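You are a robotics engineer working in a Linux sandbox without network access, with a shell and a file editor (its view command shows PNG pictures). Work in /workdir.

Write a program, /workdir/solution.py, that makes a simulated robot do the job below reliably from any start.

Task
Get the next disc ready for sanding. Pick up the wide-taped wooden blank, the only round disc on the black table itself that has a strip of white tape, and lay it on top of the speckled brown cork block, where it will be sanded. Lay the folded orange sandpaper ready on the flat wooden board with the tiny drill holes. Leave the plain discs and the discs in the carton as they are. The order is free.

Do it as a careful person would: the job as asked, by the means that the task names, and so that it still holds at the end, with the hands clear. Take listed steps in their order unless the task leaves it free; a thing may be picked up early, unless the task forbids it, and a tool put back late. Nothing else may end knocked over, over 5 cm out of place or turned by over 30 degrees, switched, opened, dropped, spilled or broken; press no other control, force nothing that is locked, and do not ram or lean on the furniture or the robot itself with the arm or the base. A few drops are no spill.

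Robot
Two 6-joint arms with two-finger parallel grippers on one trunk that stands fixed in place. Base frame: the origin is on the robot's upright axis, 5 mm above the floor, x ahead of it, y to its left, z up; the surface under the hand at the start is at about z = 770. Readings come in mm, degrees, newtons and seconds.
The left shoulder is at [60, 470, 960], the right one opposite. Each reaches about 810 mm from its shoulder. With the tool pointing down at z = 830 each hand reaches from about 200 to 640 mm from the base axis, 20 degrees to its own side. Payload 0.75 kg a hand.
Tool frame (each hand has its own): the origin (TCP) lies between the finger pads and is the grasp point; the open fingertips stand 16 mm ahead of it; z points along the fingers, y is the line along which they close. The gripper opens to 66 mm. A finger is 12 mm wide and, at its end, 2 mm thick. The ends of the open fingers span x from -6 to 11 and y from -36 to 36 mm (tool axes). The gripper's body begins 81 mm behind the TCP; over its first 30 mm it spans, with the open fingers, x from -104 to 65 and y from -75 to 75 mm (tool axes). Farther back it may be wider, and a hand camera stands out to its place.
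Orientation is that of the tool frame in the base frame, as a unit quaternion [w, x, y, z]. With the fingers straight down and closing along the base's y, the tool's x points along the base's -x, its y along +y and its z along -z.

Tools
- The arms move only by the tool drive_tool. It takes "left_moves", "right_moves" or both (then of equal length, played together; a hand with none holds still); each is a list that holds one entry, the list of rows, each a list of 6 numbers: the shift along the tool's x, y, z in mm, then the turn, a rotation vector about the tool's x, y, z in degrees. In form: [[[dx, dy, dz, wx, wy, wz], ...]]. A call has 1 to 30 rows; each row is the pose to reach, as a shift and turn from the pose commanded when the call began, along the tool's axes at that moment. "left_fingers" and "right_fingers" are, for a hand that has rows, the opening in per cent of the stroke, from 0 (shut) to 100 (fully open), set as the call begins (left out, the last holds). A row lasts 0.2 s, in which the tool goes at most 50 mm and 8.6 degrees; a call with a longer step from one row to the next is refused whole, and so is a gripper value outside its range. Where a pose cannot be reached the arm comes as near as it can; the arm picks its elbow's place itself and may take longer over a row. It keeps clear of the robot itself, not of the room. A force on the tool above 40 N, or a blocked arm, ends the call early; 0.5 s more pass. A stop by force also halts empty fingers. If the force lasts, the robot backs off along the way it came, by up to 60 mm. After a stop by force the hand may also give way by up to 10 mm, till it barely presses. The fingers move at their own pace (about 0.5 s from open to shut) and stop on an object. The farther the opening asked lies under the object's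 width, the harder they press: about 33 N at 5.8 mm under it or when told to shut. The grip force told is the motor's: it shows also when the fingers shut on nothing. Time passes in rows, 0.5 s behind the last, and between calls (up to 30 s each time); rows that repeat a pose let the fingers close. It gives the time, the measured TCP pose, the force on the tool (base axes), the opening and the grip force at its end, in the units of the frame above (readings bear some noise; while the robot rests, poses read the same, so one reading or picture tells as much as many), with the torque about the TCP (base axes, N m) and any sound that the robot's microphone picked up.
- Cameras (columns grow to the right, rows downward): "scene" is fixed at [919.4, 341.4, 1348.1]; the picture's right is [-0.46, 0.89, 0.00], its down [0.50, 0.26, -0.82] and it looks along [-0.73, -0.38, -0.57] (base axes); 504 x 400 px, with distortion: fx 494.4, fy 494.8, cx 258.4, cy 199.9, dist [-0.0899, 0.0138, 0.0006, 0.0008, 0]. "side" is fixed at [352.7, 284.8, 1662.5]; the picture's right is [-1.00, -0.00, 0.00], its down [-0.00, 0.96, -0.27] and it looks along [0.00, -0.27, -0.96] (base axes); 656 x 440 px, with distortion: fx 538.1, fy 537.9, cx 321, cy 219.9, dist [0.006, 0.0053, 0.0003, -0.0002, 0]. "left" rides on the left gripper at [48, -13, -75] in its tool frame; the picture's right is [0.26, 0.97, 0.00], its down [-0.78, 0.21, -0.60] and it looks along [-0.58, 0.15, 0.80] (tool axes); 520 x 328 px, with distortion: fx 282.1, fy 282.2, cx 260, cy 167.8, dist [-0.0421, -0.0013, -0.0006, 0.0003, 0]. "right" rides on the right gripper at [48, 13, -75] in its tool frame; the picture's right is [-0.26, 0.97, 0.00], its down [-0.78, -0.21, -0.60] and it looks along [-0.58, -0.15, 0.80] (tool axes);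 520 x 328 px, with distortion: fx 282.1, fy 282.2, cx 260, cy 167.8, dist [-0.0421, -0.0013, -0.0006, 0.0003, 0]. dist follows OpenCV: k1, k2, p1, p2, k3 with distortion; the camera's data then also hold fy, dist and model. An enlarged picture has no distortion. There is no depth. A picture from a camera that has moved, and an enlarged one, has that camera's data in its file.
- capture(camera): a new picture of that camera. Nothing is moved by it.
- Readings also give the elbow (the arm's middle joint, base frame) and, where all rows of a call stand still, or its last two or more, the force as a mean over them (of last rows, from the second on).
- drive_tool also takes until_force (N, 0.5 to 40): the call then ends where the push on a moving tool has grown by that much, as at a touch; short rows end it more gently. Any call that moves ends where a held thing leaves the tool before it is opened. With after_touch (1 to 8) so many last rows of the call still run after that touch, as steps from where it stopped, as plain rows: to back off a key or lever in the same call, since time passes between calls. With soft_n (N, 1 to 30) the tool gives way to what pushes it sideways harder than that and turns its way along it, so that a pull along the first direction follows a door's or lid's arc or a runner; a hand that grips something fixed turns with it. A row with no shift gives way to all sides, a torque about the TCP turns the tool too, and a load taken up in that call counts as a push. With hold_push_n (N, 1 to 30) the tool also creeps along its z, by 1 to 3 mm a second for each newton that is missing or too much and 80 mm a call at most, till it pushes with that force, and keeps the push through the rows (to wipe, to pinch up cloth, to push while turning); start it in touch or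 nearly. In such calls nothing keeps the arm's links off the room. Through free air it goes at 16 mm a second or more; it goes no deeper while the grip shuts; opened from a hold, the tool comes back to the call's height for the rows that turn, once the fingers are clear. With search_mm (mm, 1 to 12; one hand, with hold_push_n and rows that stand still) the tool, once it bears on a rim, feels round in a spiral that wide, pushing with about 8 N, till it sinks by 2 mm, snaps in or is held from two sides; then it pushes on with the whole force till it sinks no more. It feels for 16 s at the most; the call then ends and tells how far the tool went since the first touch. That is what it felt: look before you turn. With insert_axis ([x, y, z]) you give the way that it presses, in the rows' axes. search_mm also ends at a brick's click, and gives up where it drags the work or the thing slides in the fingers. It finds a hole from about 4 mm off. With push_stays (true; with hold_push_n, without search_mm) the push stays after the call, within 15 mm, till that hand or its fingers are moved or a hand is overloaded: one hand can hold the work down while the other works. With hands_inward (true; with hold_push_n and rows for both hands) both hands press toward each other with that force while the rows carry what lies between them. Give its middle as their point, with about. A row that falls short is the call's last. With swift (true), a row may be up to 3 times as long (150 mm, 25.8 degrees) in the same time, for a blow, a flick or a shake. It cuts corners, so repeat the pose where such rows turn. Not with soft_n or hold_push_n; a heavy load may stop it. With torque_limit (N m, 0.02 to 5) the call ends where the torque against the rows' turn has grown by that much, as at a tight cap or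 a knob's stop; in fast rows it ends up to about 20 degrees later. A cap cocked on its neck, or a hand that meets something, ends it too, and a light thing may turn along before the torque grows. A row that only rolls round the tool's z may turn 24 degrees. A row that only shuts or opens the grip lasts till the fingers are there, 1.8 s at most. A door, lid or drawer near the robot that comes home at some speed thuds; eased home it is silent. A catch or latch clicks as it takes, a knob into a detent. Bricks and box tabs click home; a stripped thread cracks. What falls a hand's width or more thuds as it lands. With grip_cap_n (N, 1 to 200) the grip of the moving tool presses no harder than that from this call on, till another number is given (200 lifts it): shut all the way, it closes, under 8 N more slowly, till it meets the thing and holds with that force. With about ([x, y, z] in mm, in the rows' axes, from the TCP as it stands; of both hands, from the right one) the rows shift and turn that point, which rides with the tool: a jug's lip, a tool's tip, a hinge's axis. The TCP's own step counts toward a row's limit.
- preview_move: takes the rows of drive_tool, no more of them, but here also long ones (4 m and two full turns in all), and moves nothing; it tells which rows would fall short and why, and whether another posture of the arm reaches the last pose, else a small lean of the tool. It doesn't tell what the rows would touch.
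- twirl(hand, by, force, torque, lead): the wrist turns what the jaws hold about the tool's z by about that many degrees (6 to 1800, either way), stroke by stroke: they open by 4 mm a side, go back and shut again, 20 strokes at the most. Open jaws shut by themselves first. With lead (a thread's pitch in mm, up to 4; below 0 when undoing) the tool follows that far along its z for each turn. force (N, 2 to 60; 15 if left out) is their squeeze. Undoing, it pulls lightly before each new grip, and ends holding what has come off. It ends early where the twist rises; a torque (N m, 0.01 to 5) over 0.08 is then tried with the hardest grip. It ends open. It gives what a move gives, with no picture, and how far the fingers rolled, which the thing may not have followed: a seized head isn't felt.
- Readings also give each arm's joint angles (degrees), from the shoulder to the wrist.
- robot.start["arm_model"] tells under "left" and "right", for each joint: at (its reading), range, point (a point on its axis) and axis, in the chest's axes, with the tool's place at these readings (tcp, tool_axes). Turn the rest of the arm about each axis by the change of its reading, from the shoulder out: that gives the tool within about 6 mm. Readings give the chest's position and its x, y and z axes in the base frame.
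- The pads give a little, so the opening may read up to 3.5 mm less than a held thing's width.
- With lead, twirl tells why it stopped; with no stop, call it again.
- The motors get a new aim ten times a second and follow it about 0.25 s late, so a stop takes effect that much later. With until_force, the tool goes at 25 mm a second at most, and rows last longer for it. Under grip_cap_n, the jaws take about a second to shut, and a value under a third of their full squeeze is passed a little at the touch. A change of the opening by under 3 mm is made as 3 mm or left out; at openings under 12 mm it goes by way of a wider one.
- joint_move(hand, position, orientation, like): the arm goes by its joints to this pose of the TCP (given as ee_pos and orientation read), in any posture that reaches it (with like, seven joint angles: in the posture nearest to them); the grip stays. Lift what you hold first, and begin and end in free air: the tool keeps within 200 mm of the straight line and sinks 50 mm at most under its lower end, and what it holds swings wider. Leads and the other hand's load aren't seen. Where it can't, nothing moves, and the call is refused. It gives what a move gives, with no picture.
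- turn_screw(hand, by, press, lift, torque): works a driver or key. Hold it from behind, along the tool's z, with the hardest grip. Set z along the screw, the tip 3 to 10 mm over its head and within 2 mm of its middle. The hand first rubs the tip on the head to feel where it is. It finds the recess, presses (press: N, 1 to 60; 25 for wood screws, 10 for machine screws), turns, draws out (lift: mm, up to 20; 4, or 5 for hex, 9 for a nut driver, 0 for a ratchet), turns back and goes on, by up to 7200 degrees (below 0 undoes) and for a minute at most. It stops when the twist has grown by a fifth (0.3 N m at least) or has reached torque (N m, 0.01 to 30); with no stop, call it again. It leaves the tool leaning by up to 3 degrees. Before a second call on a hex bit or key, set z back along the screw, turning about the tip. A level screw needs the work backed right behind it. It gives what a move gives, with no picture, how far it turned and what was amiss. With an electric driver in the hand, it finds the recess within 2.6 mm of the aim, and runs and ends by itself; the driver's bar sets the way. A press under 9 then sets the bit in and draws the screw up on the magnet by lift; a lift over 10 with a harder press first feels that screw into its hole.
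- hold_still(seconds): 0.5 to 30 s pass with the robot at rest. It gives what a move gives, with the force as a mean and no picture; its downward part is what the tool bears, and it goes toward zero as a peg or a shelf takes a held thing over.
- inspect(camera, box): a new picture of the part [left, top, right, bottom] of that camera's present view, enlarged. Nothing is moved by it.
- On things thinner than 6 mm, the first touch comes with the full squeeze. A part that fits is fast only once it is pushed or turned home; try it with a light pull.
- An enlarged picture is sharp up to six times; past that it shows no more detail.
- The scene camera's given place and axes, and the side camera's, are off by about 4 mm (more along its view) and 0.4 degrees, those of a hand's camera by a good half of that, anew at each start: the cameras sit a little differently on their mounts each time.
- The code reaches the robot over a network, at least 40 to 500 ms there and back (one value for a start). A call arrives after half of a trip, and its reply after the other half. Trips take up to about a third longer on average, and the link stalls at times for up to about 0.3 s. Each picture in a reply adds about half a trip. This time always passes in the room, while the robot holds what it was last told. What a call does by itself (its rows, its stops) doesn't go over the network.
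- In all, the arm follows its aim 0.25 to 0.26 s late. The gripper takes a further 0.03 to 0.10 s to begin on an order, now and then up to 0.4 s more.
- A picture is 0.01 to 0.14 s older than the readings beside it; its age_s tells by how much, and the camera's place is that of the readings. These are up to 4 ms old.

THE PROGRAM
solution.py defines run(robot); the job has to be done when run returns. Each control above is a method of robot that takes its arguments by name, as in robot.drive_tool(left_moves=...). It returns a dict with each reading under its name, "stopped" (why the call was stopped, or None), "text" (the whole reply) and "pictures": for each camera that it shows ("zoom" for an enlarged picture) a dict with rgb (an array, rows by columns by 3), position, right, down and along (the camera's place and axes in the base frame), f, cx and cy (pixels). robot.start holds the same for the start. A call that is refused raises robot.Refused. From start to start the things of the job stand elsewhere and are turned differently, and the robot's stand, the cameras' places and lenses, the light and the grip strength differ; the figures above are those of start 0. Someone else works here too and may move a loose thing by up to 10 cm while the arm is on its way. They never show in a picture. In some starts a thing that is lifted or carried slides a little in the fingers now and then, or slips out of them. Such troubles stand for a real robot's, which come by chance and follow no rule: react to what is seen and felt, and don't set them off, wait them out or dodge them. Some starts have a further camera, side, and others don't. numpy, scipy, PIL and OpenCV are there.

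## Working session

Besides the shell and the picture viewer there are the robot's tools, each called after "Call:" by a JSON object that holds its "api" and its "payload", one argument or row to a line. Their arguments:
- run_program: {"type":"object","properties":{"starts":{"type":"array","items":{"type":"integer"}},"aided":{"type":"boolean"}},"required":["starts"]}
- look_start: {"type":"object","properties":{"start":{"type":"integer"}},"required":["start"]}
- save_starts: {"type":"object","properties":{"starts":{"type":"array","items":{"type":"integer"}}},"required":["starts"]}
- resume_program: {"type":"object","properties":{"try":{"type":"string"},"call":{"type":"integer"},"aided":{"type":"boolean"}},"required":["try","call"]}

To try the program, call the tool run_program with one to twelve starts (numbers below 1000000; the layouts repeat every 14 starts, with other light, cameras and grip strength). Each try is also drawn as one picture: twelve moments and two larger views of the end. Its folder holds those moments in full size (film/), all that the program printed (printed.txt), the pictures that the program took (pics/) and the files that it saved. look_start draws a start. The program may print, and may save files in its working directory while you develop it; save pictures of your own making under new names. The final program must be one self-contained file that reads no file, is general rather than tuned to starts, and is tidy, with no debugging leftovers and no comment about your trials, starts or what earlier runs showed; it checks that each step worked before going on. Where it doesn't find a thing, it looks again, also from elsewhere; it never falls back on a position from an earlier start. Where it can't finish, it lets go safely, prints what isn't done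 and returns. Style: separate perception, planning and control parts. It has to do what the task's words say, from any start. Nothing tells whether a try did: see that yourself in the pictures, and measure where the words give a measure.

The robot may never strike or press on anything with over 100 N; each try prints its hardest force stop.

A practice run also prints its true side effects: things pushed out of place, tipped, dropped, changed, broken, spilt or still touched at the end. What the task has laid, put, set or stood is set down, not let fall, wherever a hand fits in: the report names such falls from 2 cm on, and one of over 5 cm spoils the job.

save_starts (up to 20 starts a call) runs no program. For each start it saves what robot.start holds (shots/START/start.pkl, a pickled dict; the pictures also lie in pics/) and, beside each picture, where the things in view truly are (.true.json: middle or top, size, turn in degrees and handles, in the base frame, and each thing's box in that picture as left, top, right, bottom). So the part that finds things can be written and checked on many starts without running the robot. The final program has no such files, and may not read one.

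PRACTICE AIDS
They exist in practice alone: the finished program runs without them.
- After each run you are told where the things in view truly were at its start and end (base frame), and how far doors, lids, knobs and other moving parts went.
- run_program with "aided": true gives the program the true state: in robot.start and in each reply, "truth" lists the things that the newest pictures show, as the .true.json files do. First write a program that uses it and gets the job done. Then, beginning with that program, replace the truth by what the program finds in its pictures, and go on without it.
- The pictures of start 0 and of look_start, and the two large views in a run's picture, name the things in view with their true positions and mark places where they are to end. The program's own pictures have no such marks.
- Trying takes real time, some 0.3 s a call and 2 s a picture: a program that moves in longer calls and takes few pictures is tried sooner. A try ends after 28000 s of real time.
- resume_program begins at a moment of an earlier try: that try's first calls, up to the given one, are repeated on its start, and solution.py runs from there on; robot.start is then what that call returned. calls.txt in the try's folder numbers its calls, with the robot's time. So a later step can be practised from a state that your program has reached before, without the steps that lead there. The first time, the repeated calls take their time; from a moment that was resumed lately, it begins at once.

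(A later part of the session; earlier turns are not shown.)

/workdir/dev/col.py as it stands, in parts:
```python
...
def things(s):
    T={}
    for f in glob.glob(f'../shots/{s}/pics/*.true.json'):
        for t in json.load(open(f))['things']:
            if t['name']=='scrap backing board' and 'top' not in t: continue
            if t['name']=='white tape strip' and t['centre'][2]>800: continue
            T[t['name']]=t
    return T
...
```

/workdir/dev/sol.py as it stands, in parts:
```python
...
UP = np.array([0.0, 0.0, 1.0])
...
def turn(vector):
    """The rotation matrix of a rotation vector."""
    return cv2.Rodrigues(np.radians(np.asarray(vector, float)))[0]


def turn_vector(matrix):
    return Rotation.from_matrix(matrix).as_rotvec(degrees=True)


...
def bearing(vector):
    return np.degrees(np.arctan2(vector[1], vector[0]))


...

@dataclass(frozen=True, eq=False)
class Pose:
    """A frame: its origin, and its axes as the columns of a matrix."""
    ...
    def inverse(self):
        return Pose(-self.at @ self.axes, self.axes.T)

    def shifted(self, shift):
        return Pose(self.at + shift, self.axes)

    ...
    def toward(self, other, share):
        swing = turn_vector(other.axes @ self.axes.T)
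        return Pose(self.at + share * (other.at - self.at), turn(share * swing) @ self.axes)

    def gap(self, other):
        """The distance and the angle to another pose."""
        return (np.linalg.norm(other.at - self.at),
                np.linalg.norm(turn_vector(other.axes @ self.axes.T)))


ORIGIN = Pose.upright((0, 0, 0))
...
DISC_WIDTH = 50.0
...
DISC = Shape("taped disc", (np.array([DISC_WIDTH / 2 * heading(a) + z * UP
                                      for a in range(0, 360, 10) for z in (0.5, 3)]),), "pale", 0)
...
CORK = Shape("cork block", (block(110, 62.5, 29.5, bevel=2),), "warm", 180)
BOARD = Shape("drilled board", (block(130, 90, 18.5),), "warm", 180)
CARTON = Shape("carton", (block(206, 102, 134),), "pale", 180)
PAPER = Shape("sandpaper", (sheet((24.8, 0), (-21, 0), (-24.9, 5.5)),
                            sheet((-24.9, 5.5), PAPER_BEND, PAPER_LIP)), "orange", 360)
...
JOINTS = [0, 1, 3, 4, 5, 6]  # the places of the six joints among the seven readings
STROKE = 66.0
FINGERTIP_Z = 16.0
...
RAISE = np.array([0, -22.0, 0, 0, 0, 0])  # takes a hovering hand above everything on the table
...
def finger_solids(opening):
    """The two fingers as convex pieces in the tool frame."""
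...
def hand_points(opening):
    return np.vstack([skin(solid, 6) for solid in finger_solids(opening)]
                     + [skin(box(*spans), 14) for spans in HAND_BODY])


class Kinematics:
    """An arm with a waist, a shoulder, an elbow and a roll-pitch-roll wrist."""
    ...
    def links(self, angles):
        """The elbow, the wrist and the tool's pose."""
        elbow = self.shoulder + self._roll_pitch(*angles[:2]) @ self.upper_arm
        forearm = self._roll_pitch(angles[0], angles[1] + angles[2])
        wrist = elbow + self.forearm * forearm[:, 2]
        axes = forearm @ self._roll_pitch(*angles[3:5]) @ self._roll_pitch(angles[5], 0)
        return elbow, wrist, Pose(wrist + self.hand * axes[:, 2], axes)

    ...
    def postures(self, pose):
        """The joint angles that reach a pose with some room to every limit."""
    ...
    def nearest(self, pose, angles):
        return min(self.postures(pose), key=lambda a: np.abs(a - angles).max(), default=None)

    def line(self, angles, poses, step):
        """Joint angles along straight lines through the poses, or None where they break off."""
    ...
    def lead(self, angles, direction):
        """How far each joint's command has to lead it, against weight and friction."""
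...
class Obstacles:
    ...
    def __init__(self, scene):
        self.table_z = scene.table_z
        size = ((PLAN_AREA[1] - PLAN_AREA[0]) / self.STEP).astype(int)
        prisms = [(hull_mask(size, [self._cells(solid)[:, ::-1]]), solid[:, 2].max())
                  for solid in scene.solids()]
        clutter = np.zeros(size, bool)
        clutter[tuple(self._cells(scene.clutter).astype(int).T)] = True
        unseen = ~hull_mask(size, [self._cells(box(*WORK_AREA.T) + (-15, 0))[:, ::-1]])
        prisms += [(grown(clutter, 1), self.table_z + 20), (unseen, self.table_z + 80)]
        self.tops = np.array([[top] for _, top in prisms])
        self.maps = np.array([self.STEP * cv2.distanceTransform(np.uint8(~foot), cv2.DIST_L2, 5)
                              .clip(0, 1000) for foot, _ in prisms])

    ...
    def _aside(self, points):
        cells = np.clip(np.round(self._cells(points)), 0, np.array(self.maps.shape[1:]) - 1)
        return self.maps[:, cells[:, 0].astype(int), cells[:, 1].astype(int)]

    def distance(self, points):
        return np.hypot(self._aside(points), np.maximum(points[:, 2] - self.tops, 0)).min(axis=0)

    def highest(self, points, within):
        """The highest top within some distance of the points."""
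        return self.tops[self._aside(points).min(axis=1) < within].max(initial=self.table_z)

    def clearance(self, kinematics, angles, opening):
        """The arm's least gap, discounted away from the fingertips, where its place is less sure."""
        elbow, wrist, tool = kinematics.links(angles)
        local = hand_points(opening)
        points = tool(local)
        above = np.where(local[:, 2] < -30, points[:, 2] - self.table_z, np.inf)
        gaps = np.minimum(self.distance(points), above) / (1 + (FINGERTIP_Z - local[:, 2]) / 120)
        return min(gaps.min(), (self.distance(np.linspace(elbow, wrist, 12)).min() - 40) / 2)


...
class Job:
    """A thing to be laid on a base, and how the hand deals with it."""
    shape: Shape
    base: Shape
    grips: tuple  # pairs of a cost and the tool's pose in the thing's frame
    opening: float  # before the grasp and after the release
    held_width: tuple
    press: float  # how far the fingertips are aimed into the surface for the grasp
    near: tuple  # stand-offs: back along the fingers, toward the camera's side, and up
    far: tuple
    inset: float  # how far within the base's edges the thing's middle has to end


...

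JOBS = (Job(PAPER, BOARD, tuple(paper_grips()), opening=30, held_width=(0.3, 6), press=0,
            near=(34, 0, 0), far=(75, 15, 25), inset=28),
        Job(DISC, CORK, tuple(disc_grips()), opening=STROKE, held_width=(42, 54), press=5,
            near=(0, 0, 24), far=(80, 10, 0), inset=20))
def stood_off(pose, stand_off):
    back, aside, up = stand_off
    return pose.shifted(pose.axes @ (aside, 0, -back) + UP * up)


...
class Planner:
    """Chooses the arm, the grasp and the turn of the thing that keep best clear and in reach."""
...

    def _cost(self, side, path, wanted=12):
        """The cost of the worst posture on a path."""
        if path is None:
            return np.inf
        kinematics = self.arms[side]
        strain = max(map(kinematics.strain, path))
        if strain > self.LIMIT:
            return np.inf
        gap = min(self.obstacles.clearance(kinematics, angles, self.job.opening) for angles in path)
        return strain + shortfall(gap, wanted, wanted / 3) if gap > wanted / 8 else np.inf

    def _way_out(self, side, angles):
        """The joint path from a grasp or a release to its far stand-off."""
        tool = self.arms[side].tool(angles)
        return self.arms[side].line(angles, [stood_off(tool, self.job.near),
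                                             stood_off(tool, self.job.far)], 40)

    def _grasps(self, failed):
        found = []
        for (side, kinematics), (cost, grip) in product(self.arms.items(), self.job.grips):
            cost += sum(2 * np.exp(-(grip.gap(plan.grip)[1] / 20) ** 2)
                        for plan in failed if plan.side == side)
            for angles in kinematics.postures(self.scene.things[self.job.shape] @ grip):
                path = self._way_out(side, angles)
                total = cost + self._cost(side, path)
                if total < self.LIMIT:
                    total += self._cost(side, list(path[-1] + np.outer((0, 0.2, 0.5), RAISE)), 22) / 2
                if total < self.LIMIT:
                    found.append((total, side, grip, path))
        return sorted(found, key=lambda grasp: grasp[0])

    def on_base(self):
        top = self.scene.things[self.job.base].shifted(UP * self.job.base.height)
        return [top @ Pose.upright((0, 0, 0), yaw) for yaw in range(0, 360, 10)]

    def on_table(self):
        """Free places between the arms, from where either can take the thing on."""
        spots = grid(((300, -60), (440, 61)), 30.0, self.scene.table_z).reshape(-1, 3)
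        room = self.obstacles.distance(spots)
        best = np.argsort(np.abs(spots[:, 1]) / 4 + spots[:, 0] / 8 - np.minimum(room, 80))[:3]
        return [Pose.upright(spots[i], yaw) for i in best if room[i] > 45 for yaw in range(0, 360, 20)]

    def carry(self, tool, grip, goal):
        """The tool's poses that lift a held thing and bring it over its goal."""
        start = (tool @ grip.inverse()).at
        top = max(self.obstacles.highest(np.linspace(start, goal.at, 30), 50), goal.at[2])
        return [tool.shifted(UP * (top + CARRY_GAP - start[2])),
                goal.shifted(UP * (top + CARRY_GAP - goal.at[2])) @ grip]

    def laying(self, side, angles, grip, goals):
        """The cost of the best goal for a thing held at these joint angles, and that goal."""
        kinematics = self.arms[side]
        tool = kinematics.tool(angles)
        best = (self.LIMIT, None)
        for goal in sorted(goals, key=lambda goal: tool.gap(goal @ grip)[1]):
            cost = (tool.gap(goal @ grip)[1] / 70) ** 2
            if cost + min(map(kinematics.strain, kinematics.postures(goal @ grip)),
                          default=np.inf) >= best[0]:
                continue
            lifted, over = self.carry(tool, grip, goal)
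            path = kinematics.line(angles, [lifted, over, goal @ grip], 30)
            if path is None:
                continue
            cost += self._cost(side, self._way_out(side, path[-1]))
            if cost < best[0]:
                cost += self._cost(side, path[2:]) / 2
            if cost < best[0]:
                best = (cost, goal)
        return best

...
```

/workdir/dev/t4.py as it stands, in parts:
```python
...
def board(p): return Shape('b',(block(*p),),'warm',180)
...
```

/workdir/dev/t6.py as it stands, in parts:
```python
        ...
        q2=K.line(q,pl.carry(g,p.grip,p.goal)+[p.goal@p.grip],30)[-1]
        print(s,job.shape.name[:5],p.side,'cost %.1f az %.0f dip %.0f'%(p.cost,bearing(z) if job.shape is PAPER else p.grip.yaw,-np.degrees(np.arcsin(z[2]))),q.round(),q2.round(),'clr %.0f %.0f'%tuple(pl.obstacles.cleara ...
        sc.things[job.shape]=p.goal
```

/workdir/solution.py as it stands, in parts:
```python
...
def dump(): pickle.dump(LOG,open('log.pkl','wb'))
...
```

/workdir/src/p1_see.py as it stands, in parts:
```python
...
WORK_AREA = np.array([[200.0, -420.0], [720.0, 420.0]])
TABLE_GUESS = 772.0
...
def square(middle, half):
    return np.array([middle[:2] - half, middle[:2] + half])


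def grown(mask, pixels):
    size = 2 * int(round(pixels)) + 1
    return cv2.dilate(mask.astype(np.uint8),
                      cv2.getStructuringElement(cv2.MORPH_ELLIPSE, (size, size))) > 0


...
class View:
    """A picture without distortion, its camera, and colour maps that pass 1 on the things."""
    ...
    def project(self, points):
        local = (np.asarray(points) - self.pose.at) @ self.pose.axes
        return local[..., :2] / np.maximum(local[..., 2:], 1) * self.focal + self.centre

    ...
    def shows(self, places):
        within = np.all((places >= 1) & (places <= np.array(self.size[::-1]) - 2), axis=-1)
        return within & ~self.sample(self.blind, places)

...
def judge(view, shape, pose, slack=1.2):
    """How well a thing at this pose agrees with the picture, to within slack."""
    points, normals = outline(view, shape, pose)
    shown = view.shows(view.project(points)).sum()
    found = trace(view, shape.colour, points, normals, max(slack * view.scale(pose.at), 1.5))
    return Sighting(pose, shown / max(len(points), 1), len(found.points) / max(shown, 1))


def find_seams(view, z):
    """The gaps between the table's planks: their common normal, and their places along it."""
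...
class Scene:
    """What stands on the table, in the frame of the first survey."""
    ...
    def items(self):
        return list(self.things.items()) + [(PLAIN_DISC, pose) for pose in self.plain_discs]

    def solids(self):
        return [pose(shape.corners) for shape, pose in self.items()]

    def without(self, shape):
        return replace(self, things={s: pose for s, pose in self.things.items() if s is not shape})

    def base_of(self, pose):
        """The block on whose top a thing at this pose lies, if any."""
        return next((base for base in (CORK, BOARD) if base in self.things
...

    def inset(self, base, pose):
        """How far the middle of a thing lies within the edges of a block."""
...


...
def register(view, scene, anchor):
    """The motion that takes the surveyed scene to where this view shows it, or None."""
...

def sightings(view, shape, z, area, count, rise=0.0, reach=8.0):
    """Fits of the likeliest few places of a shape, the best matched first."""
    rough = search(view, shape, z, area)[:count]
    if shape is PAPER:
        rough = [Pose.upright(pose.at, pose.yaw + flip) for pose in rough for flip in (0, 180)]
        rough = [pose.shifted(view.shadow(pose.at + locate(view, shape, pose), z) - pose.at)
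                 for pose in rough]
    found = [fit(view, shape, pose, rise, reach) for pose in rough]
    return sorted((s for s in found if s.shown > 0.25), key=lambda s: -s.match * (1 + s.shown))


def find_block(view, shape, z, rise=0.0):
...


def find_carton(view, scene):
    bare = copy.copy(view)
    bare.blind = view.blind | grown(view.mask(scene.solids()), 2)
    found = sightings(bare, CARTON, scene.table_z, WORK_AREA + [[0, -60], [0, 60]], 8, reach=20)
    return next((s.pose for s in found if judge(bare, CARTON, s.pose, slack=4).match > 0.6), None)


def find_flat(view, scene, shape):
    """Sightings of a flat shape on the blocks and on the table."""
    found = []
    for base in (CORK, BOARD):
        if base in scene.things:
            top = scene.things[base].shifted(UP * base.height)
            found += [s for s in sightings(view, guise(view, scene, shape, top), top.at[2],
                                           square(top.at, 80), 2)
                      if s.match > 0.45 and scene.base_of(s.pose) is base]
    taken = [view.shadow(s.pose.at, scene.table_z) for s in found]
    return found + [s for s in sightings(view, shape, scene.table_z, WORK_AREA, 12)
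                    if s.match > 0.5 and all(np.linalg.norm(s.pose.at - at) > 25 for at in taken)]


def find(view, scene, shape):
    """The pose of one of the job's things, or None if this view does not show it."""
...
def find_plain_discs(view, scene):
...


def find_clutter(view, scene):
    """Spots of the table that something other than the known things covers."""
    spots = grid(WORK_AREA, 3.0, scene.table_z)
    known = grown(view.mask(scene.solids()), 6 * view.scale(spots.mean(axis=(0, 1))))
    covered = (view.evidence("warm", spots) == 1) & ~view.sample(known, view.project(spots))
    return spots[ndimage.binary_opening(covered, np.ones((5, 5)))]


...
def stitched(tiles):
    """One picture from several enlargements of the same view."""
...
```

```bash
cd /workdir/src && python3 - <<'E'
s=open('p2_plan.py').read()
s=s.replace('''    def distance(self, points):
        return np.hypot(self._aside(points), np.maximum(points[:, 2] - self.tops, 0)).min(axis=0)
''','''    def distances(self, points):
        """From each prism to each point."""
        return np.hypot(self._aside(points), np.maximum(points[:, 2] - self.tops, 0))
''')
i=s.index('    def clearance('); j=s.index('@dataclass(frozen=True, eq=False)\nclass Job')
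s=s[:i]+'''    def clearance(self, kinematics, angles, opening, level):
        """The arm's least gap, discounted away from the fingertips, where its place is less sure.

        The fingertips may come down to the level on which they work.
        """
        elbow, wrist, tool = kinematics.links(angles)
        local = hand_points(opening)
        gaps = self.distances(tool(local)) / (1 + (FINGERTIP_Z - local[:, 2]) / 120)
        gaps[(self.tops < level + 4) & (local[:, 2] > -30)] = np.inf
        return min(gaps.min(), (self.distances(np.linspace(elbow, wrist, 12)).min() - 40) / 2)


'''+s[j:]
s=s.replace('''        prisms += [(grown(clutter, 1), self.table_z + 20), (unseen, self.table_z + 80)]
''','''        prisms += [(np.ones(size, bool), scene.table_z), (grown(clutter, 1), scene.table_z + 20),
                   (unseen, scene.table_z + 80)]
''').replace('''        self.table_z = scene.table_z
        size''','        size').replace('.max(initial=self.table_z)','.max()')
s=s.replace('def _cost(self, side, path, wanted=12):','def _cost(self, side, path, level, wanted=12):')
s=s.replace('''        gap = min(self.obstacles.clearance(kinematics, angles, self.job.opening) for angles in path)''','''        gap = min(self.obstacles.clearance(kinematics, angles, self.job.opening, level)
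                  for angles in path)''')
s=s.replace('''        found = []
        for (side''','''        found, start = [], self.scene.things[self.job.shape]
        for (side''').replace('postures(self.scene.things[self.job.shape] @ grip)','postures(start @ grip)')
s=s.replace('cost + self._cost(side, path)','cost + self._cost(side, path, start.at[2])')
s=s.replace('''                    total += self._cost(side, list(path[-1] + np.outer((0, 0.2, 0.5), RAISE)), 22) / 2''','''                    way_in = path[-1] + np.outer((0, 0.2, 0.5), RAISE)
                    total += self._cost(side, way_in, start.at[2], wanted=22) / 2''')
s=s.replace('self._way_out(side, path[-1]))','self._way_out(side, path[-1]), goal.at[2])').replace('self._cost(side, path[2:]) / 2','self._cost(side, path[2:], goal.at[2]) / 2')
s=s.replace('room = self.obstacles.distance(spots)','room = self.obstacles.free_radius(spots)')
s=s.replace('''    def highest(''','''    def free_radius(self, spots):
        return self._aside(spots)[self.tops.ravel() > self.tops.min()].min(axis=0)

    def highest(''')
s=s.replace('''    opening: float  # before the grasp and after the release
''','''    opening: float  # of the fingers before the grasp
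    release: float  # their opening to let go
''').replace('opening=30, held','opening=30, release=24, held').replace('opening=STROKE, held','opening=STROKE, release=60, held')
s+='''

def is_done(job, scene):
    pose = scene.things.get(job.shape)
    return (pose is not None and scene.base_of(pose) is job.base
            and scene.inset(job.base, pose) > job.inset)
'''
open('p2_plan.py','w').write(s)
E
cat > p3_ctrl.py <<'E'


# ---------------------------------------------------------------------------------------------
# Control
# ---------------------------------------------------------------------------------------------

SIDES = {"left": 1, "right": -1}
THINGS = (BOARD, CORK, PAPER, DISC, CARTON)
ATTEMPTS = 14


class Setback(Exception):
    """A step did not work; the job is taken up again from a new look at the table."""


class Arm:
    """Moves one arm, making up for the lag of its joints and for the error of its readings."""

    def __init__(self, robot, side):
        self.robot, self.side, self.reading = robot, side, robot.start
        self.kinematics = Kinematics(robot.start, side)
        self.command = self.read_tool
        self.frame = ORIGIN  # takes a pose in the scene to the reading at which the tool is there
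        self.trim = np.zeros((3, 6))  # further lead for joints that go back, rest or go forth
        self.load = None  # corners of the held thing in the tool frame
        self.parked = False

    @property
    def read_tool(self):
        w, *xyz = self.reading[f"{self.side}_orientation"]
        return Pose(np.array(self.reading[f"{self.side}_ee_pos"], float),
                    Rotation.from_quat([*xyz, w]).as_matrix())

    @property
    def tool(self):
        return self.frame.inverse() @ self.read_tool

    @property
    def angles(self):
        rounded = np.array(self.reading[f"{self.side}_joint angles"], float)[JOINTS]
        exact = self.kinematics.nearest(self.read_tool, rounded)
        return exact if exact is not None and np.abs(exact - rounded).max() < 1 else rounded

    @property
    def width(self):
        return float(self.reading[f"{self.side}_grip_width"])

    def _call(self, control, **arguments):
        self.parked = False
        try:
            self.reading = control(**arguments)
        except self.robot.Refused as refusal:
            raise Setback(f"a move was refused: {refusal}") from refusal
        if self.reading["stopped"] or "out of reach" in self.reading["text"]:
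            self.command = self.read_tool
            raise Setback(f"a move ended early: {self.reading['stopped'] or 'out of reach'}")

    def _drive(self, poses, **fingers):
        rows = [self.command]
        for pose in poses:
            last = rows[-1]
            count = 1 + int(np.max(np.divide(last.gap(pose), (45, 8))))
            rows += [last.toward(pose, (i + 1) / count) for i in range(count)]
        for first in range(1, len(rows), 30):
            batch = rows[first:first + 30]
            steps = [self.command.inverse() @ pose for pose in batch]
            moves = [[np.r_[step.at, turn_vector(step.axes)].round(3).tolist() for step in steps]]
            self._call(self.robot.drive_tool, **{f"{self.side}_moves": moves}, **fingers)
            self.command = batch[-1]

    def _aim(self, angles, direction):
        """The pose to command for the joints to come to rest at these angles."""
        return self.kinematics.tool(angles + self.kinematics.lead(angles, direction)
                                    + self.trim[direction + 1, range(6)])

    def swing(self, angles):
        """Goes through free air by the joints."""
        aim = self._aim(angles, np.sign(angles - self.angles).astype(int))
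        *xyz, w = Rotation.from_matrix(aim.axes).as_quat().tolist()
        self._call(self.robot.joint_move, hand=self.side, position=aim.at.tolist(),
                   orientation=[w, *xyz], like=np.insert(angles, 2, 0).tolist())
        self.command, self.frame = aim, ORIGIN

    def follow(self, path, free=True):
        """Follows a joint path; its first row only takes up the slack of the joints."""
        steps = np.diff(path, axis=0)
        ways = (np.sign(steps) * (np.abs(steps) > 0.02)).astype(int)
        aims = [self._aim(angles, way) for angles, way in zip(path, [ways[0], *ways])]
        self._drive(aims + aims[-1:] * 2)
        if free:
            miss = np.clip(path[-1] - self.angles, -0.6, 0.6)
            self.trim[ways[-1] + 1, range(6)] += 0.5 * miss * np.abs(ways[-1])

    def move(self, poses, step, free=True):
        """Goes along straight lines through poses in the scene, by about a step in each row."""
        path = self.kinematics.line(self.angles, [self.frame @ pose for pose in poses], step)
        if path is None:
            raise Setback("a pose is out of reach")
        self.follow(path, free)

    def settle(self, pose, step=12):
        for _ in range(3):
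            distance, angle = self.tool.gap(pose)
            if distance < 1.3 and angle < 0.6:
                break
            self.move([pose], step)

    def touch_down(self, pose, press):
        """Lowers the hand past a pose until the surface there is felt to hold it up."""
        for depth in press + np.arange(0, 10, 3):
            target = pose.shifted(-UP * depth)
            self.move([target], 5, free=False)
            if self.tool.at[2] - target.at[2] > press / 2:
                return

    def set_fingers(self, opening):
        self._drive([self.command] * 3, **{f"{self.side}_fingers": 100 * opening / STROKE})

    def rise(self):
        """Takes the hand up over everything on the table."""
        self.follow(self.angles + np.outer(np.linspace(0, 1, 7), RAISE), free=False)

    def stand_at(self, at, lean=0.0):
        pose = Pose(np.array(at, float) * (1, SIDES[self.side], 1), turn((0, 180 + lean, 0)))
        self.swing(max(self.kinematics.postures(pose), key=lambda angles: angles[4]))

    def park(self):
        if not self.parked:
            self.stand_at((240, 470, 1070))
            self.parked = True

    def screens(self, own_camera=False):
        """Solids that stand between a camera and the table."""
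        tool = self.read_tool
        held = [] if self.load is None else [
            (tool(self.load)[:, None] + box(*[(-1, 1)] * 3) * (4 if own_camera else 15)).reshape(-1, 3)]
        if own_camera:
            return held + [tool(solid) for solid in finger_solids(self.width)]
        return [solid + self.tool.at - tool.at
                for solid in held + self.kinematics.solids(self.angles, self.width)]


class Lookout:
    """Takes the pictures and keeps the scene up to date."""

    def __init__(self, robot, arms):
        self.robot, self.arms, self.scene = robot, arms, Scene()
        self.scene_shift = None  # of the scene camera from its given place
        self.disc_handled = False

    def _screens(self):
        return [solid for arm in self.arms.values() for solid in arm.screens()]

    def _enlarged(self, camera, area, split):
        """A picture of an area of the table, stitched from split by split enlargements."""
        whole = View(self.robot.start["pictures"][camera], self.scene.table_z)
        size = np.array(whole.size[::-1])
        places = whole.project(box(*area.T, self.scene.table_z + np.array([0, 140]))).clip(0, size)
        span = size * np.clip(np.max(np.ptp(places, axis=0) / size), 0.3, 1)
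        corner = np.clip((places.min(axis=0) + places.max(axis=0) - span) / 2, 0, size - span)
        tiles = []
        for cell in product(range(split), repeat=2):
            edges = corner + span * (np.array([[-0.03], [1.03]]) + cell) / split
            reply = self.robot.inspect(camera=camera,
                                       box=edges.clip(0, size).astype(int).ravel().tolist())
            tiles.append(reply["pictures"]["zoom"])
        return View(stitched(tiles), self.scene.table_z, self._screens())

    def _scene_view(self, area=WORK_AREA, split=2):
        view = self._enlarged("scene", area, split)
        if self.scene_shift is None:
            self.scene.table_z, self.scene_shift = find_level(view)
        view.pose = view.pose.shifted(self.scene_shift)
        if len(self.scene.seams[1]) == 0:
            self.scene.seams = find_seams(view, self.scene.table_z)
        return view

    def _hand_view(self, arm):
        picture = self.robot.capture(camera=arm.side)["pictures"][arm.side]
        return View(picture, self.scene.table_z, arm.screens(own_camera=True))

    def _further_views(self, roam):
        if "side" in self.robot.start["pictures"]:
            yield self._enlarged("side", WORK_AREA, 2)
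        for arm in self.arms.values():
            if not arm.parked:
                yield self._hand_view(arm)
        for stand, side in product((((330, 190, 1080), 18), ((330, 30, 1060), 8)), ("right", "left")):
            if roam:
                self.arms[side].stand_at(*stand)
                view = self._hand_view(self.arms[side])
                self.arms[side].park()
                yield view

    def _take_in(self, view):
        for shape in THINGS:
            if shape not in self.scene.things and (pose := find(view, self.scene, shape)):
                self.scene.things[shape] = pose
        if DISC not in self.scene.things and self.disc_handled:
            if pose := find_upturned_disc(view, self.scene):
                self.scene.things[DISC] = pose
        return all(shape in self.scene.things for shape in THINGS)

    def survey(self, held=None):
        """Finds everything anew, from further viewpoints too while something is missing."""
        scene, view = self.scene, self._scene_view()
        scene.things = {shape: pose for shape, pose in scene.things.items() if shape is held
                        or (held or shape is CARTON) and not has_left(view, scene, shape)}
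        if not self._take_in(view):
            for other in self._further_views(roam=held is None):
                if self._take_in(aligned(other, scene.without(held))):
                    break
        if held is None:
            if DISC in scene.things:
                scene.plain_discs = [pose for pose in find_plain_discs(view, scene)
                                     if pose.gap(scene.things[DISC])[0] > DISC_WIDTH / 2]
            scene.clutter = find_clutter(view, scene)
        return scene

    def orient(self, arm, anchor, held=None):
        """Finds by its camera where a hand is beside a thing; false if things are not as known."""
        scene, view = self.scene.without(held), self._hand_view(arm)
        view.pose = arm.frame.inverse() @ view.pose
        motion = register(view, scene, anchor)
        if motion is None:
            return False
        view.pose = motion.inverse() @ view.pose
        if any(has_left(view, scene, shape) for shape, pose in scene.things.items()
               if shape is not CARTON and pose.gap(scene.things[anchor])[0] < 150):
            return False
        arm.frame = arm.frame @ motion
        return True

    def disturbed(self, anchor, held=None):
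        """Whether the scene camera shows that something around a thing has been moved."""
        scene = self.scene.without(held)
        view = self._scene_view(square(scene.things[anchor].at, 150), 1)
        return any(has_left(view, scene, shape) for shape in scene.things)


class Transfer:
    """Carries out one plan."""

    def __init__(self, plan, arm, lookout):
        self.plan, self.job, self.arm, self.lookout = plan, plan.job, arm, lookout
        self.start = lookout.scene.things[plan.job.shape]

    def _planner(self):
        return Planner(self.job, self.lookout.scene, {self.arm.side: self.arm.kinematics})

    def _holds(self):
        least, most = self.job.held_width
        return self.arm.load is not None and least < self.arm.width < most

    def _check_hold(self):
        if not self._holds():
            raise Setback(f"the {self.job.shape.name} is not in the fingers")

    def _approach(self):
        arm, job, grasp = self.arm, self.job, self.start @ self.plan.grip
        arm.swing(self.plan.angles + RAISE)
        arm.follow(np.linspace(arm.angles, self.plan.angles, 9))
        if not self.lookout.orient(arm, job.shape) or self.lookout.disturbed(job.shape):
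            raise Setback(f"things are not as surveyed at the {job.shape.name}")
        near = stood_off(grasp, job.near)
        for _ in range(3):
            arm.settle(near)
            if not self.lookout.orient(arm, job.shape):
                raise Setback(f"the {job.shape.name} is not before the fingers")
            distance, angle = arm.tool.gap(near)
            if distance < 4 and angle < 2:
                break
        arm.settle(near)

    def _grasp(self):
        arm, job, grasp = self.arm, self.job, self.start @ self.plan.grip
        if job.press:
            arm.touch_down(grasp, job.press)
            self.lookout.disc_handled = True
        else:
            arm.set_fingers(job.opening)
            arm.settle(grasp, step=6)
        arm.set_fingers(0)
        arm.load = self.plan.grip.inverse()(job.shape.corners)
        self._check_hold()

    def _carry(self, goal):
        lifted, over = self._planner().carry(self.arm.tool, self.plan.grip, goal)
        self.arm.move([lifted], 8)
        self._check_hold()
        self.arm.move([over], 16)
        self._check_hold()

    def _deliver(self):
        """Brings the thing over its goal, following the base if that is moved, and gives the goal."""
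        arm, job, lookout, goal = self.arm, self.job, self.lookout, self.plan.goal
        self._carry(goal)
        if lookout.scene.base_of(goal) is None:
            return goal
        for _ in range(3):
            if not lookout.disturbed(job.base, job.shape) and lookout.orient(arm, job.base, job.shape):
                return goal
            self._carry(self.start)
            if job.base not in lookout.survey(held=job.shape).things:
                break
            planner = self._planner()
            goal = planner.laying(arm.side, arm.angles, self.plan.grip, planner.on_base())[1]
            if goal is None:
                break
            self._carry(goal)
        raise Setback(f"the {job.base.name} is not where the hand can find it")

    def _lay(self, goal):
        arm, job, tool = self.arm, self.job, goal @ self.plan.grip
        arm.settle(tool.shifted(UP * 10), step=8)
        if job.press:
            arm.touch_down(tool, job.press / 2)
        else:
            arm.move([tool.shifted(-UP)], 4, free=False)
        arm.set_fingers(job.release)
        arm.load = None

    def _put_down(self):
        planner = self._planner()
        goals = planner.on_table() + [self.start] * int(
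            planner.obstacles.free_radius(self.start.at[None])[0] > 20)
        goal = planner.laying(self.arm.side, self.arm.angles, self.plan.grip, goals)[1] or self.start
        self._carry(goal)
        self._lay(goal)

    def _let_go(self):
        if self.arm.load is not None:
            self.arm.load = None
            self.arm.set_fingers(self.job.release)

    def _withdraw(self):
        tool = self.arm.tool
        self.arm.move([stood_off(tool, self.job.near)], 7, free=False)

    def run(self):
        """Gives whether every step worked; the hand ends open and high either way."""
        worked = attempt(self._approach, self._grasp, lambda: self._lay(self._deliver()))
        if self._holds():
            attempt(self._put_down)
        for step in (self._let_go, self._withdraw, self.arm.rise, lambda: self.arm.set_fingers(STROKE)):
            attempt(step)
        return worked


def attempt(*steps):
    try:
        for step in steps:
            step()
    except Setback as setback:
        print(f"Setback: {setback}.")
        return False
    return True


def run(robot):
    arms = {side: Arm(robot, side) for side in SIDES}
    kinematics = {side: arm.kinematics for side, arm in arms.items()}
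    lookout = Lookout(robot, arms)
    failed = {job: [] for job in JOBS}
    idle_looks = 0
    for attempts_left in range(ATTEMPTS, -1, -1):
        attempt(*(arm.park for arm in arms.values()))
        attempt(lookout.survey)
        scene = lookout.scene
        waiting = [job for job in JOBS if not is_done(job, scene)]
        if not waiting or not attempts_left or idle_looks > 1:
            break
        plans = (Planner(job, scene, kinematics).plan(failed[job])
                 for job in sorted(waiting, key=lambda job: len(failed[job]) // 3)
                 if job.shape in scene.things and job.base in scene.things)
        plan = next(filter(None, plans), None)
        if plan is None:
            idle_looks += 1
        elif not Transfer(plan, arms[plan.side], lookout).run():
            failed[plan.job].append(plan)
    for job in waiting:
        print(f"Not done: the {job.shape.name} is not seen to lie well on the {job.base.name}.")
    if not waiting:
        print("Done: the taped disc lies on the cork block and the sandpaper on the drilled board.")
E
python3 - <<'E'
s=open('/workdir/src/p1_see.py').read()
s=s.replace('''def find_carton(''','''def find_level(view):
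    """The table's height by the blocks' sizes, and the camera's shift along its view.

    Both change how large things look; the difference seen is shared out by how far each can be off.
    """
    poses = [find_block(view, shape, TABLE_GUESS, rise=25) for shape in (BOARD, CORK)]
    excess = np.mean([pose.at[2] for pose in poses if pose] or TABLE_GUESS) - TABLE_GUESS
    along = view.pose.axes[:, 2]
    return TABLE_GUESS + 0.4 * excess, -0.6 * excess * along / along[2]


def find_carton(''')
s=s.replace('''def find_clutter(''','''def find_upturned_disc(view, scene):
    """The one disc that shows no tape and lies where no plain disc lay."""
    new = [pose for pose in find_plain_discs(view, scene)
           if all(pose.gap(old)[0] > DISC_WIDTH / 2 for old in scene.plain_discs)
           and np.all(np.linalg.norm(scene.clutter - pose.at, axis=1) > 10)]
    return new[0] if len(new) == 1 else None


def find_clutter(''')
s=s.replace('''def sightings(''','''def aligned(view, scene):
    """The view, with its camera's pose corrected by the known things that it shows."""
    for anchor in sorted(scene.without(CARTON).things,
                         key=lambda shape: -judge(view, shape, scene.things[shape]).shown):
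        if motion := register(view, scene, anchor):
            view.pose = motion.inverse() @ view.pose
            break
    return view


def sightings(''')
open('/workdir/src/p1_see.py','w').write(s)
E
cat > /workdir/dev/dbg.py <<'E'


# ======== DEBUG WRAPPER ========
import pickle, time, traceback
_LOG=[]; _TXT=[]
np.set_printoptions(precision=1,suppress=True,linewidth=200)
def _say(*a): _TXT.append(' '.join(str(x) for x in a))
class _Rec:
    def __init__(s,r): s._r=r; s.start=r.start; s.Refused=r.Refused; s.n=0
    def __getattr__(s,name):
        f=getattr(s._r,name)
        def g(**kw):
            r=f(**kw); s.n+=1; _LOG.append((name,kw,r))
            if r.get('stopped') or 'sound' in r['text'] or 'hear' in r['text']: _say('   #',s.n,name,'STOP',r.get('stopped'),[l for l in r['text'].split('\n') if not l.startswith(('left','right','chest','clock'))])
            return r
        return g
def _wrap(cls,name,after):
    f=getattr(cls,name)
    def g(self,*a,**k):
        t=time.process_time(); r=f(self,*a,**k); _say('#%d'%len(_LOG),name,after(self,r,*a,**k),'(%.1fs)'%(time.process_time()-t)); return r
    setattr(cls,name,g)
def _mv(s,r,poses,step,free=True):
    return f"{s.side} to {poses[-1].at} err {s.tool.at-poses[-1].at} rot {turn_vector(poses[-1].axes.T@s.tool.axes)} F {np.array(s.reading[s.side+'_wrist_force'])} w {s.width} t {s.reading['clock']}"
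_wrap(Arm,'move',_mv)
_wrap(Arm,'set_fingers',lambda s,r,o:f"{o} -> {s.width} {s.reading[s.side+'_finger_force']} at {s.tool.at}")
_wrap(Lookout,'survey',lambda s,r,held=None:f"z {r.table_z:.1f} shift {s.scene_shift} "+' '.join(f"{k.name[:5]} {p.at} {p.yaw:.0f};" for k,p in r.items())+f' clutter {len(r.clutter)} seams {len(r.seams[1])}')
_wrap(Lookout,'orient',lambda s,r,arm,anchor,held=None:f"{anchor.name} {r} tool-read {arm.tool.at-arm.read_tool.at} rot {turn_vector(arm.frame.axes.T)}")
_wrap(Lookout,'disturbed',lambda s,r,anchor,held=None:f"{r}")
_wrap(Planner,'plan',lambda s,r,f:r and f"{s.job.shape.name} {r.side} cost {r.cost:.1f} az {bearing(r.grip.axes[:,2]) if s.job.shape is PAPER else r.grip.yaw:.0f} dip {-np.degrees(np.arcsin(r.grip.axes[2,2])):.0f} q {r.angles.round()} goal {r.goal.at} {r.goal.yaw:.0f}")
_hl=has_left
def has_left(view,scene,shape):
    r=_hl(view,scene,shape)
    if r: j=judge(view,shape,scene.things[shape],2); _say('   has_left',shape.name,'%.2f %.2f'%(j.shown,j.match))
    return r
_run=run
_print=print
def print(*a): _say(*a); _print(*a)
def run(robot):
    try: _run(_Rec(robot))
    except Exception: print(traceback.format_exc())
    finally:
        pickle.dump((robot.start,_LOG),open('log.pkl','wb')); open('trace.txt','w').write('\n'.join(_TXT)+'\n')
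E
cd /workdir && cat > dev/mk.sh <<'E'
#!/bin/bash
cd /workdir && cat src/p[0-9]*.py > dev/sol.py && cat dev/sol.py dev/dbg.py $@ > solution.py
E
dev/mk.sh && cd dev && sed -i 's/job.opening) for x in(q,q2)/job.opening,l) for x,l in((q,sc.table_z),(q2,p.goal.at[2]))/' t6.py && python3 t6.py | grep taped; python3 -m pyflakes sol.py 2>&1 | head
```

```text
0 taped left cost 0.4 az -90 dip 78 [ 52.  47.  71.   9.  53. 137.] [ 25.  21. 112.  16.  43. 100.] clr 29 23 goalz 30 0.9s
1 taped left cost 0.4 az -15 dip 78 [  55.   48.   70.  -10.   53. -135.] [  65.   35.   88.  -13.   51. -118.] clr 16 20 goalz 30 0.8s
2 taped right cost 0.4 az -90 dip 78 [ 52.  41.  80.  10.  49. -44.] [ 66.  48.  61.   6.  61. -31.] clr 13 25 goalz 30 2.0s
3 taped left cost 1.2 az -30 dip 78 [  54.   53.   57.   -6.   59. -153.] [  56.   26.  102.  -10.   43. -140.] clr 12 22 goalz 30 0.8s
4 taped left cost 0.3 az -75 dip 90 [ 48.  44.  74.  -0.  62. 153.] [ 44.  26. 102.  -0.  52. 150.] clr 10 35 goalz 30 0.6s
5 taped left cost 0.0 az -150 dip 90 [53. 47. 67. -0. 66. 83.] [43. 30. 93. -0. 57. 76.] clr 16 35 goalz 30 1.0s
6 taped right cost 8.4 az -165 dip 78 [50. 45. 73. -8. 53. 39.] [ 68.  46.  69. -11.  58.  58.] clr 13 16 goalz 0 0.9s
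7 taped left cost 1.2 az -30 dip 78 [  55.   53.   56.   -6.   60. -152.] [  52.   17.  118.   -9.   35. -149.] clr 32 20 goalz 30 0.9s
8 taped left cost 0.0 az 180 dip 90 [48. 46. 70. -0. 64. 48.] [ 52.  21. 109.  -0.  49.  51.] clr 18 35 goalz 30 0.8s
9 taped left cost 0.0 az 180 dip 90 [55. 46. 74. -0. 61. 55.] [ 42.  14. 125.  -0.  41.  38.] clr 25 35 goalz 30 1.1s
10 taped left cost 0.0 az 180 dip 90 [44. 42. 77. -0. 61. 44.] [ 46.  19. 112.  -0.  49.  44.] clr 23 35 goalz 30 0.8s
11 taped left cost 0.1 az -90 dip 90 [ 54.  50.  63.  -0.  67. 144.] [ 45.  19. 115.  -0.  46. 137.] clr 16 35 goalz 30 1.0s
12 taped left cost 0.9 az -75 dip 78 [ 51.  52.  60.   6.  58. 154.] [ 41.  30.  95.   8.  45. 145.] clr 28 32 goalz 30 0.8s
13 taped left cost 0.0 az -30 dip 90 [  57.   48.   66.    0.   66. -153.] [  45.    9.  129.    0.   41. -153.] clr 32 31 goalz 30 1.0s
python3.13: No module named pyflakes
```

Call:
{"api": "run_program", "payload": {
  "starts": [9,3],
  "aided": true
}}

```text
start 9: the program ran to its end; ended at 67 s after 43 calls; force stops 0; side effects: none; picture: runs/008_start9/film.png
truly, at the start (base frame, mm): wide-taped wooden blank middle [352.0, 44.0, 768.0], turned -90.0 degrees; sanding block middle [300.0, 253.0, 781.0], turned 86.0 degrees; folded sandpaper middle [513.0, -42.0, 777.0], its own corners [[476.0, -23.0, 767.0], [477.0, -31.0, 798.0], [540.0, -18.0, 798.0], [538.0, -9.0, 767.0]], 53% lying open; scrap backing board top [274.0, -87.0, 784.0], turned -147.0 degrees; white tape strip middle [447.0, -216.0, 847.0], turned -22.0 degrees; wooden key fob middle [416.0, -240.0, 831.0], turned -73.0 degrees; narrow-taped wooden blank middle [451.0, -224.0, 844.0], turned -87.0 degrees; wooden blank middle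 [447.0, -186.0, 821.0], turned 9.0 degrees; wooden blank middle [457.0, -235.0, 838.0], turned -49.0 degrees; scrap backing board middle [274.0, -87.0, 775.0], turned -147.0 degrees; wooden blank middle [466.0, -229.0, 838.0], turned -17.0 degrees; sanded wooden disc middle [491.0, 212.0, 775.0], turned -90.0 degrees; sanded wooden disc middle [491.0, 181.0, 771.0], turned -90.0 degrees; sanded wooden disc middle [485.0, 198.0, 768.0], turned -90.0 degrees; wooden blank middle [457.0, -197.0, 809.0], turned 5.0 degrees; sanded wooden disc middle [507.0, 204.0, 778.0], turned -89.0 degrees
truly, at the end (base frame, mm): wide-taped wooden blank middle [352.0, 44.0, 768.0], turned -90.0 degrees; sanding block middle [300.0, 253.0, 781.0], turned 86.0 degrees; folded sandpaper middle [273.0, -89.0, 795.0], its own corners [[256.0, -51.0, 785.0], [253.0, -58.0, 816.0], [310.0, -87.0, 816.0], [313.0, -80.0, 785.0]], 53% lying open; scrap backing board top [274.0, -87.0, 784.0], turned -147.0 degrees; drill battery middle [253.0, 524.0, 802.0], turned -90.0 degrees; cordless drill middle [346.0, 494.0, 806.0], turned -90.0 degrees; black cash book cover middle [322.0, 550.0, 774.0], turned to -0.0 degrees (shut 0.0, open 175.0); black cash book middle [322.0, 549.0, 771.0], turned -89.0 degrees; drill torque collar middle [425.0, 540.0, 804.0], turned to 288.0 degrees (shut 0.0, open 288.0); patterned exercise book cover middle [397.0, 547.0, 778.0], turned to -0.0 degrees (shut 0.0, open 175.0); patterned exercise book middle [397.0, 545.0, 776.0], turned -87.0 degrees; chuck sleeve middle [431.0, 570.0, 804.0], turned to 0.0 degrees (shut 0.0, open 180.0); stapled order booklet middle [404.0, 518.0, 767.0], turned -83.0 degrees; wooden key fob middle [416.0, -240.0, 831.0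], turned -73.0 degrees; paper receipt middle [476.0, 552.0, 779.0], its own corners [[453.0, 594.0, 778.0], [454.0, 509.0, 778.0], [500.0, 510.0, 778.0], [499.0, 595.0, 778.0]], 100% lying open; small tape roll middle [482.0, 414.0, 775.0], turned -90.0 degrees
truly, parts that move: black cash book cover turns from 0 (shut) to 175 (open) degrees: -0 at the start, -0 to -0 on the way, -0 at the end; drill torque collar turns from 0 (shut) to 288 (open) degrees: 288 at the start, 288 to 288 on the way, 288 at the end; drill speed slider slides from 0 (shut) to 10 (open) mm: 0 at the start, 0 to 0 on the way, 0 at the end; patterned exercise book cover turns from 0 (shut) to 175 (open) degrees: -0 at the start, -0 to -0 on the way, -0 at the end; chuck sleeve turns from 0 (shut) to 180 (open) degrees: 0 at the start, 0 to 0 on the way, 0 at the end; drill trigger slides from 0 (shut) to 8 (open) mm: -0 at the start, -0 to -0 on the way, -0 at the end; drill direction switch slides from -3 (shut) to 3 (open) mm: 3 at the start, 3 to 3 on the way, 3 at the end
Traceback (most recent call last):
  File "solution.py", line 1423, in run
    try: _run(_Rec(robot))
         ~~~~^^^^^^^^^^^^^
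  File "solution.py", line 1368, in run
    attempt(lookout.survey)
    ~~~~~~~^^^^^^^^^^^^^^^^
  File "solution.py", line 1353, in attempt
    step()
    ~~~~^^
  File "solution.py", line 1404, in g
    t=time.process_time(); r=f(self,*a,**k); _say('#%d'%len(_LOG),name,after(self,r,*a,**k),'(%.1fs)'%(time.process_time()-t)); return r
                             ~^^^^^^^^^^^^^
  File "solution.py", line 1210, in survey
    for other in self._further_views(roam=held is None):
                 ~~~~~~~~~~~~~~~~~~~^^^^^^^^^^^^^^^^^^^
  File "solution.py", line 1190, in _further_views
    self.arms[side].stand_at(*stand)
    ~~~~~~~~~~~~~~~~~~~~~~~~^^^^^^^^
  File "solution.py", line 1125, in stand_at
    self.swing(max(self.kinematics.postures(pose), key=lambda angles: angles[4]))
               ~~~^^^^^^^^^^^^^^^^^^^^^^^^^^^^^^^^^^^^^^^^^^^^^^^^^^^^^^^^^^^^^^
ValueError: max() iterable argument is empty

start 3: the program ran to its end; ended at 78 s after 57 calls; force stops 0; side effects: none; picture: runs/008_start3/film.png
truly, at the start (base frame, mm): wide-taped wooden blank middle [424.0, -6.0, 782.0], turned -86.0 degrees; sanding block middle [339.0, 106.0, 795.0], turned 118.0 degrees; folded sandpaper middle [589.0, -82.0, 790.0], its own corners [[551.0, -65.0, 781.0], [553.0, -73.0, 812.0], [615.0, -56.0, 812.0], [613.0, -48.0, 781.0]], 53% lying open; scrap backing board top [375.0, -125.0, 798.0], turned 85.0 degrees; scrap backing board middle [375.0, -125.0, 789.0], turned 85.0 degrees; white tape strip middle [534.0, -260.0, 861.0], turned -18.0 degrees; wooden key fob middle [504.0, -285.0, 845.0], turned -69.0 degrees; narrow-taped wooden blank middle [538.0, -267.0, 858.0], turned -84.0 degrees; wooden blank middle [521.0, -231.0, 826.0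], turned 100.0 degrees; wooden blank middle [533.0, -229.0, 835.0], turned 13.0 degrees; wooden blank middle [497.0, -236.0, 801.0], turned 87.0 degrees; shrink-wrapped fob pack middle [498.0, -286.0, 813.0], turned -84.0 degrees; wooden blank middle [545.0, -278.0, 852.0], turned -46.0 degrees; wooden blank middle [554.0, -271.0, 852.0], turned -13.0 degrees; white tape strip middle [421.0, -4.0, 784.0], turned -82.0 degrees; wooden blank middle [543.0, -240.0, 823.0], turned 8.0 degrees
truly, at the end (base frame, mm): wide-taped wooden blank middle [424.0, -6.0, 782.0], turned -86.0 degrees; sanding block middle [339.0, 106.0, 795.0], turned 118.0 degrees; folded sandpaper middle [383.0, -116.0, 808.0], its own corners [[344.0, -131.0, 799.0], [351.0, -135.0, 830.0], [383.0, -79.0, 830.0], [376.0, -75.0, 799.0]], 54% lying open; scrap backing board top [375.0, -125.0, 798.0], turned 85.0 degrees; drill battery middle [296.0, 467.0, 816.0], turned -86.0 degrees; cordless drill middle [392.0, 443.0, 820.0], turned -86.0 degrees; drill trigger middle [419.0, 473.0, 817.0], slid to -0.0 (shut 0.0, open 8.0); black cash book cover middle [363.0, 498.0, 788.0], turned to -0.0 degrees (shut 0.0, open 175.0); black cash book middle [364.0, 497.0, 785.0], turned -86.0 degrees; drill torque collar middle [468.0, 494.0, 818.0], turned to 288.0 degrees (shut 0.0, open 288.0); patterned exercise book cover middle [439.0, 499.0, 792.0], turned to -0.0 degrees (shut 0.0, open 175.0); patterned exercise book middle [439.0, 497.0, 790.0], turned -83.0 degrees; chuck sleeve middle [471.0, 524.0, 818.0], turned to 0.0 degrees (shut 0.0, open 180.0); stapled order booklet middle [448.0, 471.0, 781.0], turned -80.0 degrees; drill speed slider middle [495.0, 453.0, 818.0], slid to 0.0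 (shut 0.0, open 10.0); wooden key fob middle [504.0, -285.0, 845.0], turned -69.0 degrees
truly, parts that move: drill trigger slides from 0 (shut) to 8 (open) mm: -0 at the start, -0 to -0 on the way, -0 at the end; black cash book cover turns from 0 (shut) to 175 (open) degrees: -0 at the start, -0 to -0 on the way, -0 at the end; drill torque collar turns from 0 (shut) to 288 (open) degrees: 288 at the start, 288 to 288 on the way, 288 at the end; patterned exercise book cover turns from 0 (shut) to 175 (open) degrees: -0 at the start, -0 to -0 on the way, -0 at the end; chuck sleeve turns from 0 (shut) to 180 (open) degrees: 0 at the start, 0 to 0 on the way, 0 at the end; drill speed slider slides from 0 (shut) to 10 (open) mm: 0 at the start, 0 to 0 on the way, 0 at the end; drill direction switch slides from -3 (shut) to 3 (open) mm: 3 at the start, 3 to 3 on the way, 3 at the end; drill chuck turns from 0 (shut) to 360 (open) degrees: 0 at the start, 0 to 0 on the way, 0 at the end
Setback: a move was refused: it found no way there; nothing moved.
Traceback (most recent call last):
  File "solution.py", line 1423, in run
    try: _run(_Rec(robot))
         ~~~~^^^^^^^^^^^^^
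  File "solution.py", line 1368, in run
    attempt(lookout.survey)
    ~~~~~~~^^^^^^^^^^^^^^^^
  File "solution.py", line 1353, in attempt
    step()
    ~~~~^^
  File "solution.py", line 1404, in g
    t=time.process_time(); r=f(self,*a,**k); _say('#%d'%len(_LOG),name,after(self,r,*a,**k),'(%.1fs)'%(time.process_time()-t)); return r
                             ~^^^^^^^^^^^^^
  File "solution.py", line 1210, in survey
    for other in self._further_views(roam=held is None):
                 ~~~~~~~~~~~~~~~~~~~^^^^^^^^^^^^^^^^^^^
  File "solution.py", line 1190, in _further_views
    self.arms[side].stand_at(*stand)
    ~~~~~~~~~~~~~~~~~~~~~~~~^^^^^^^^
  File "solution.py", line 1125, in stand_at
    self.swing(max(self.kinematics.postures(pose), key=lambda angles: angles[4]))
               ~~~^^^^^^^^^^^^^^^^^^^^^^^^^^^^^^^^^^^^^^^^^^^^^^^^^^^^^^^^^^^^^^
ValueError: max() iterable argument is empty
```

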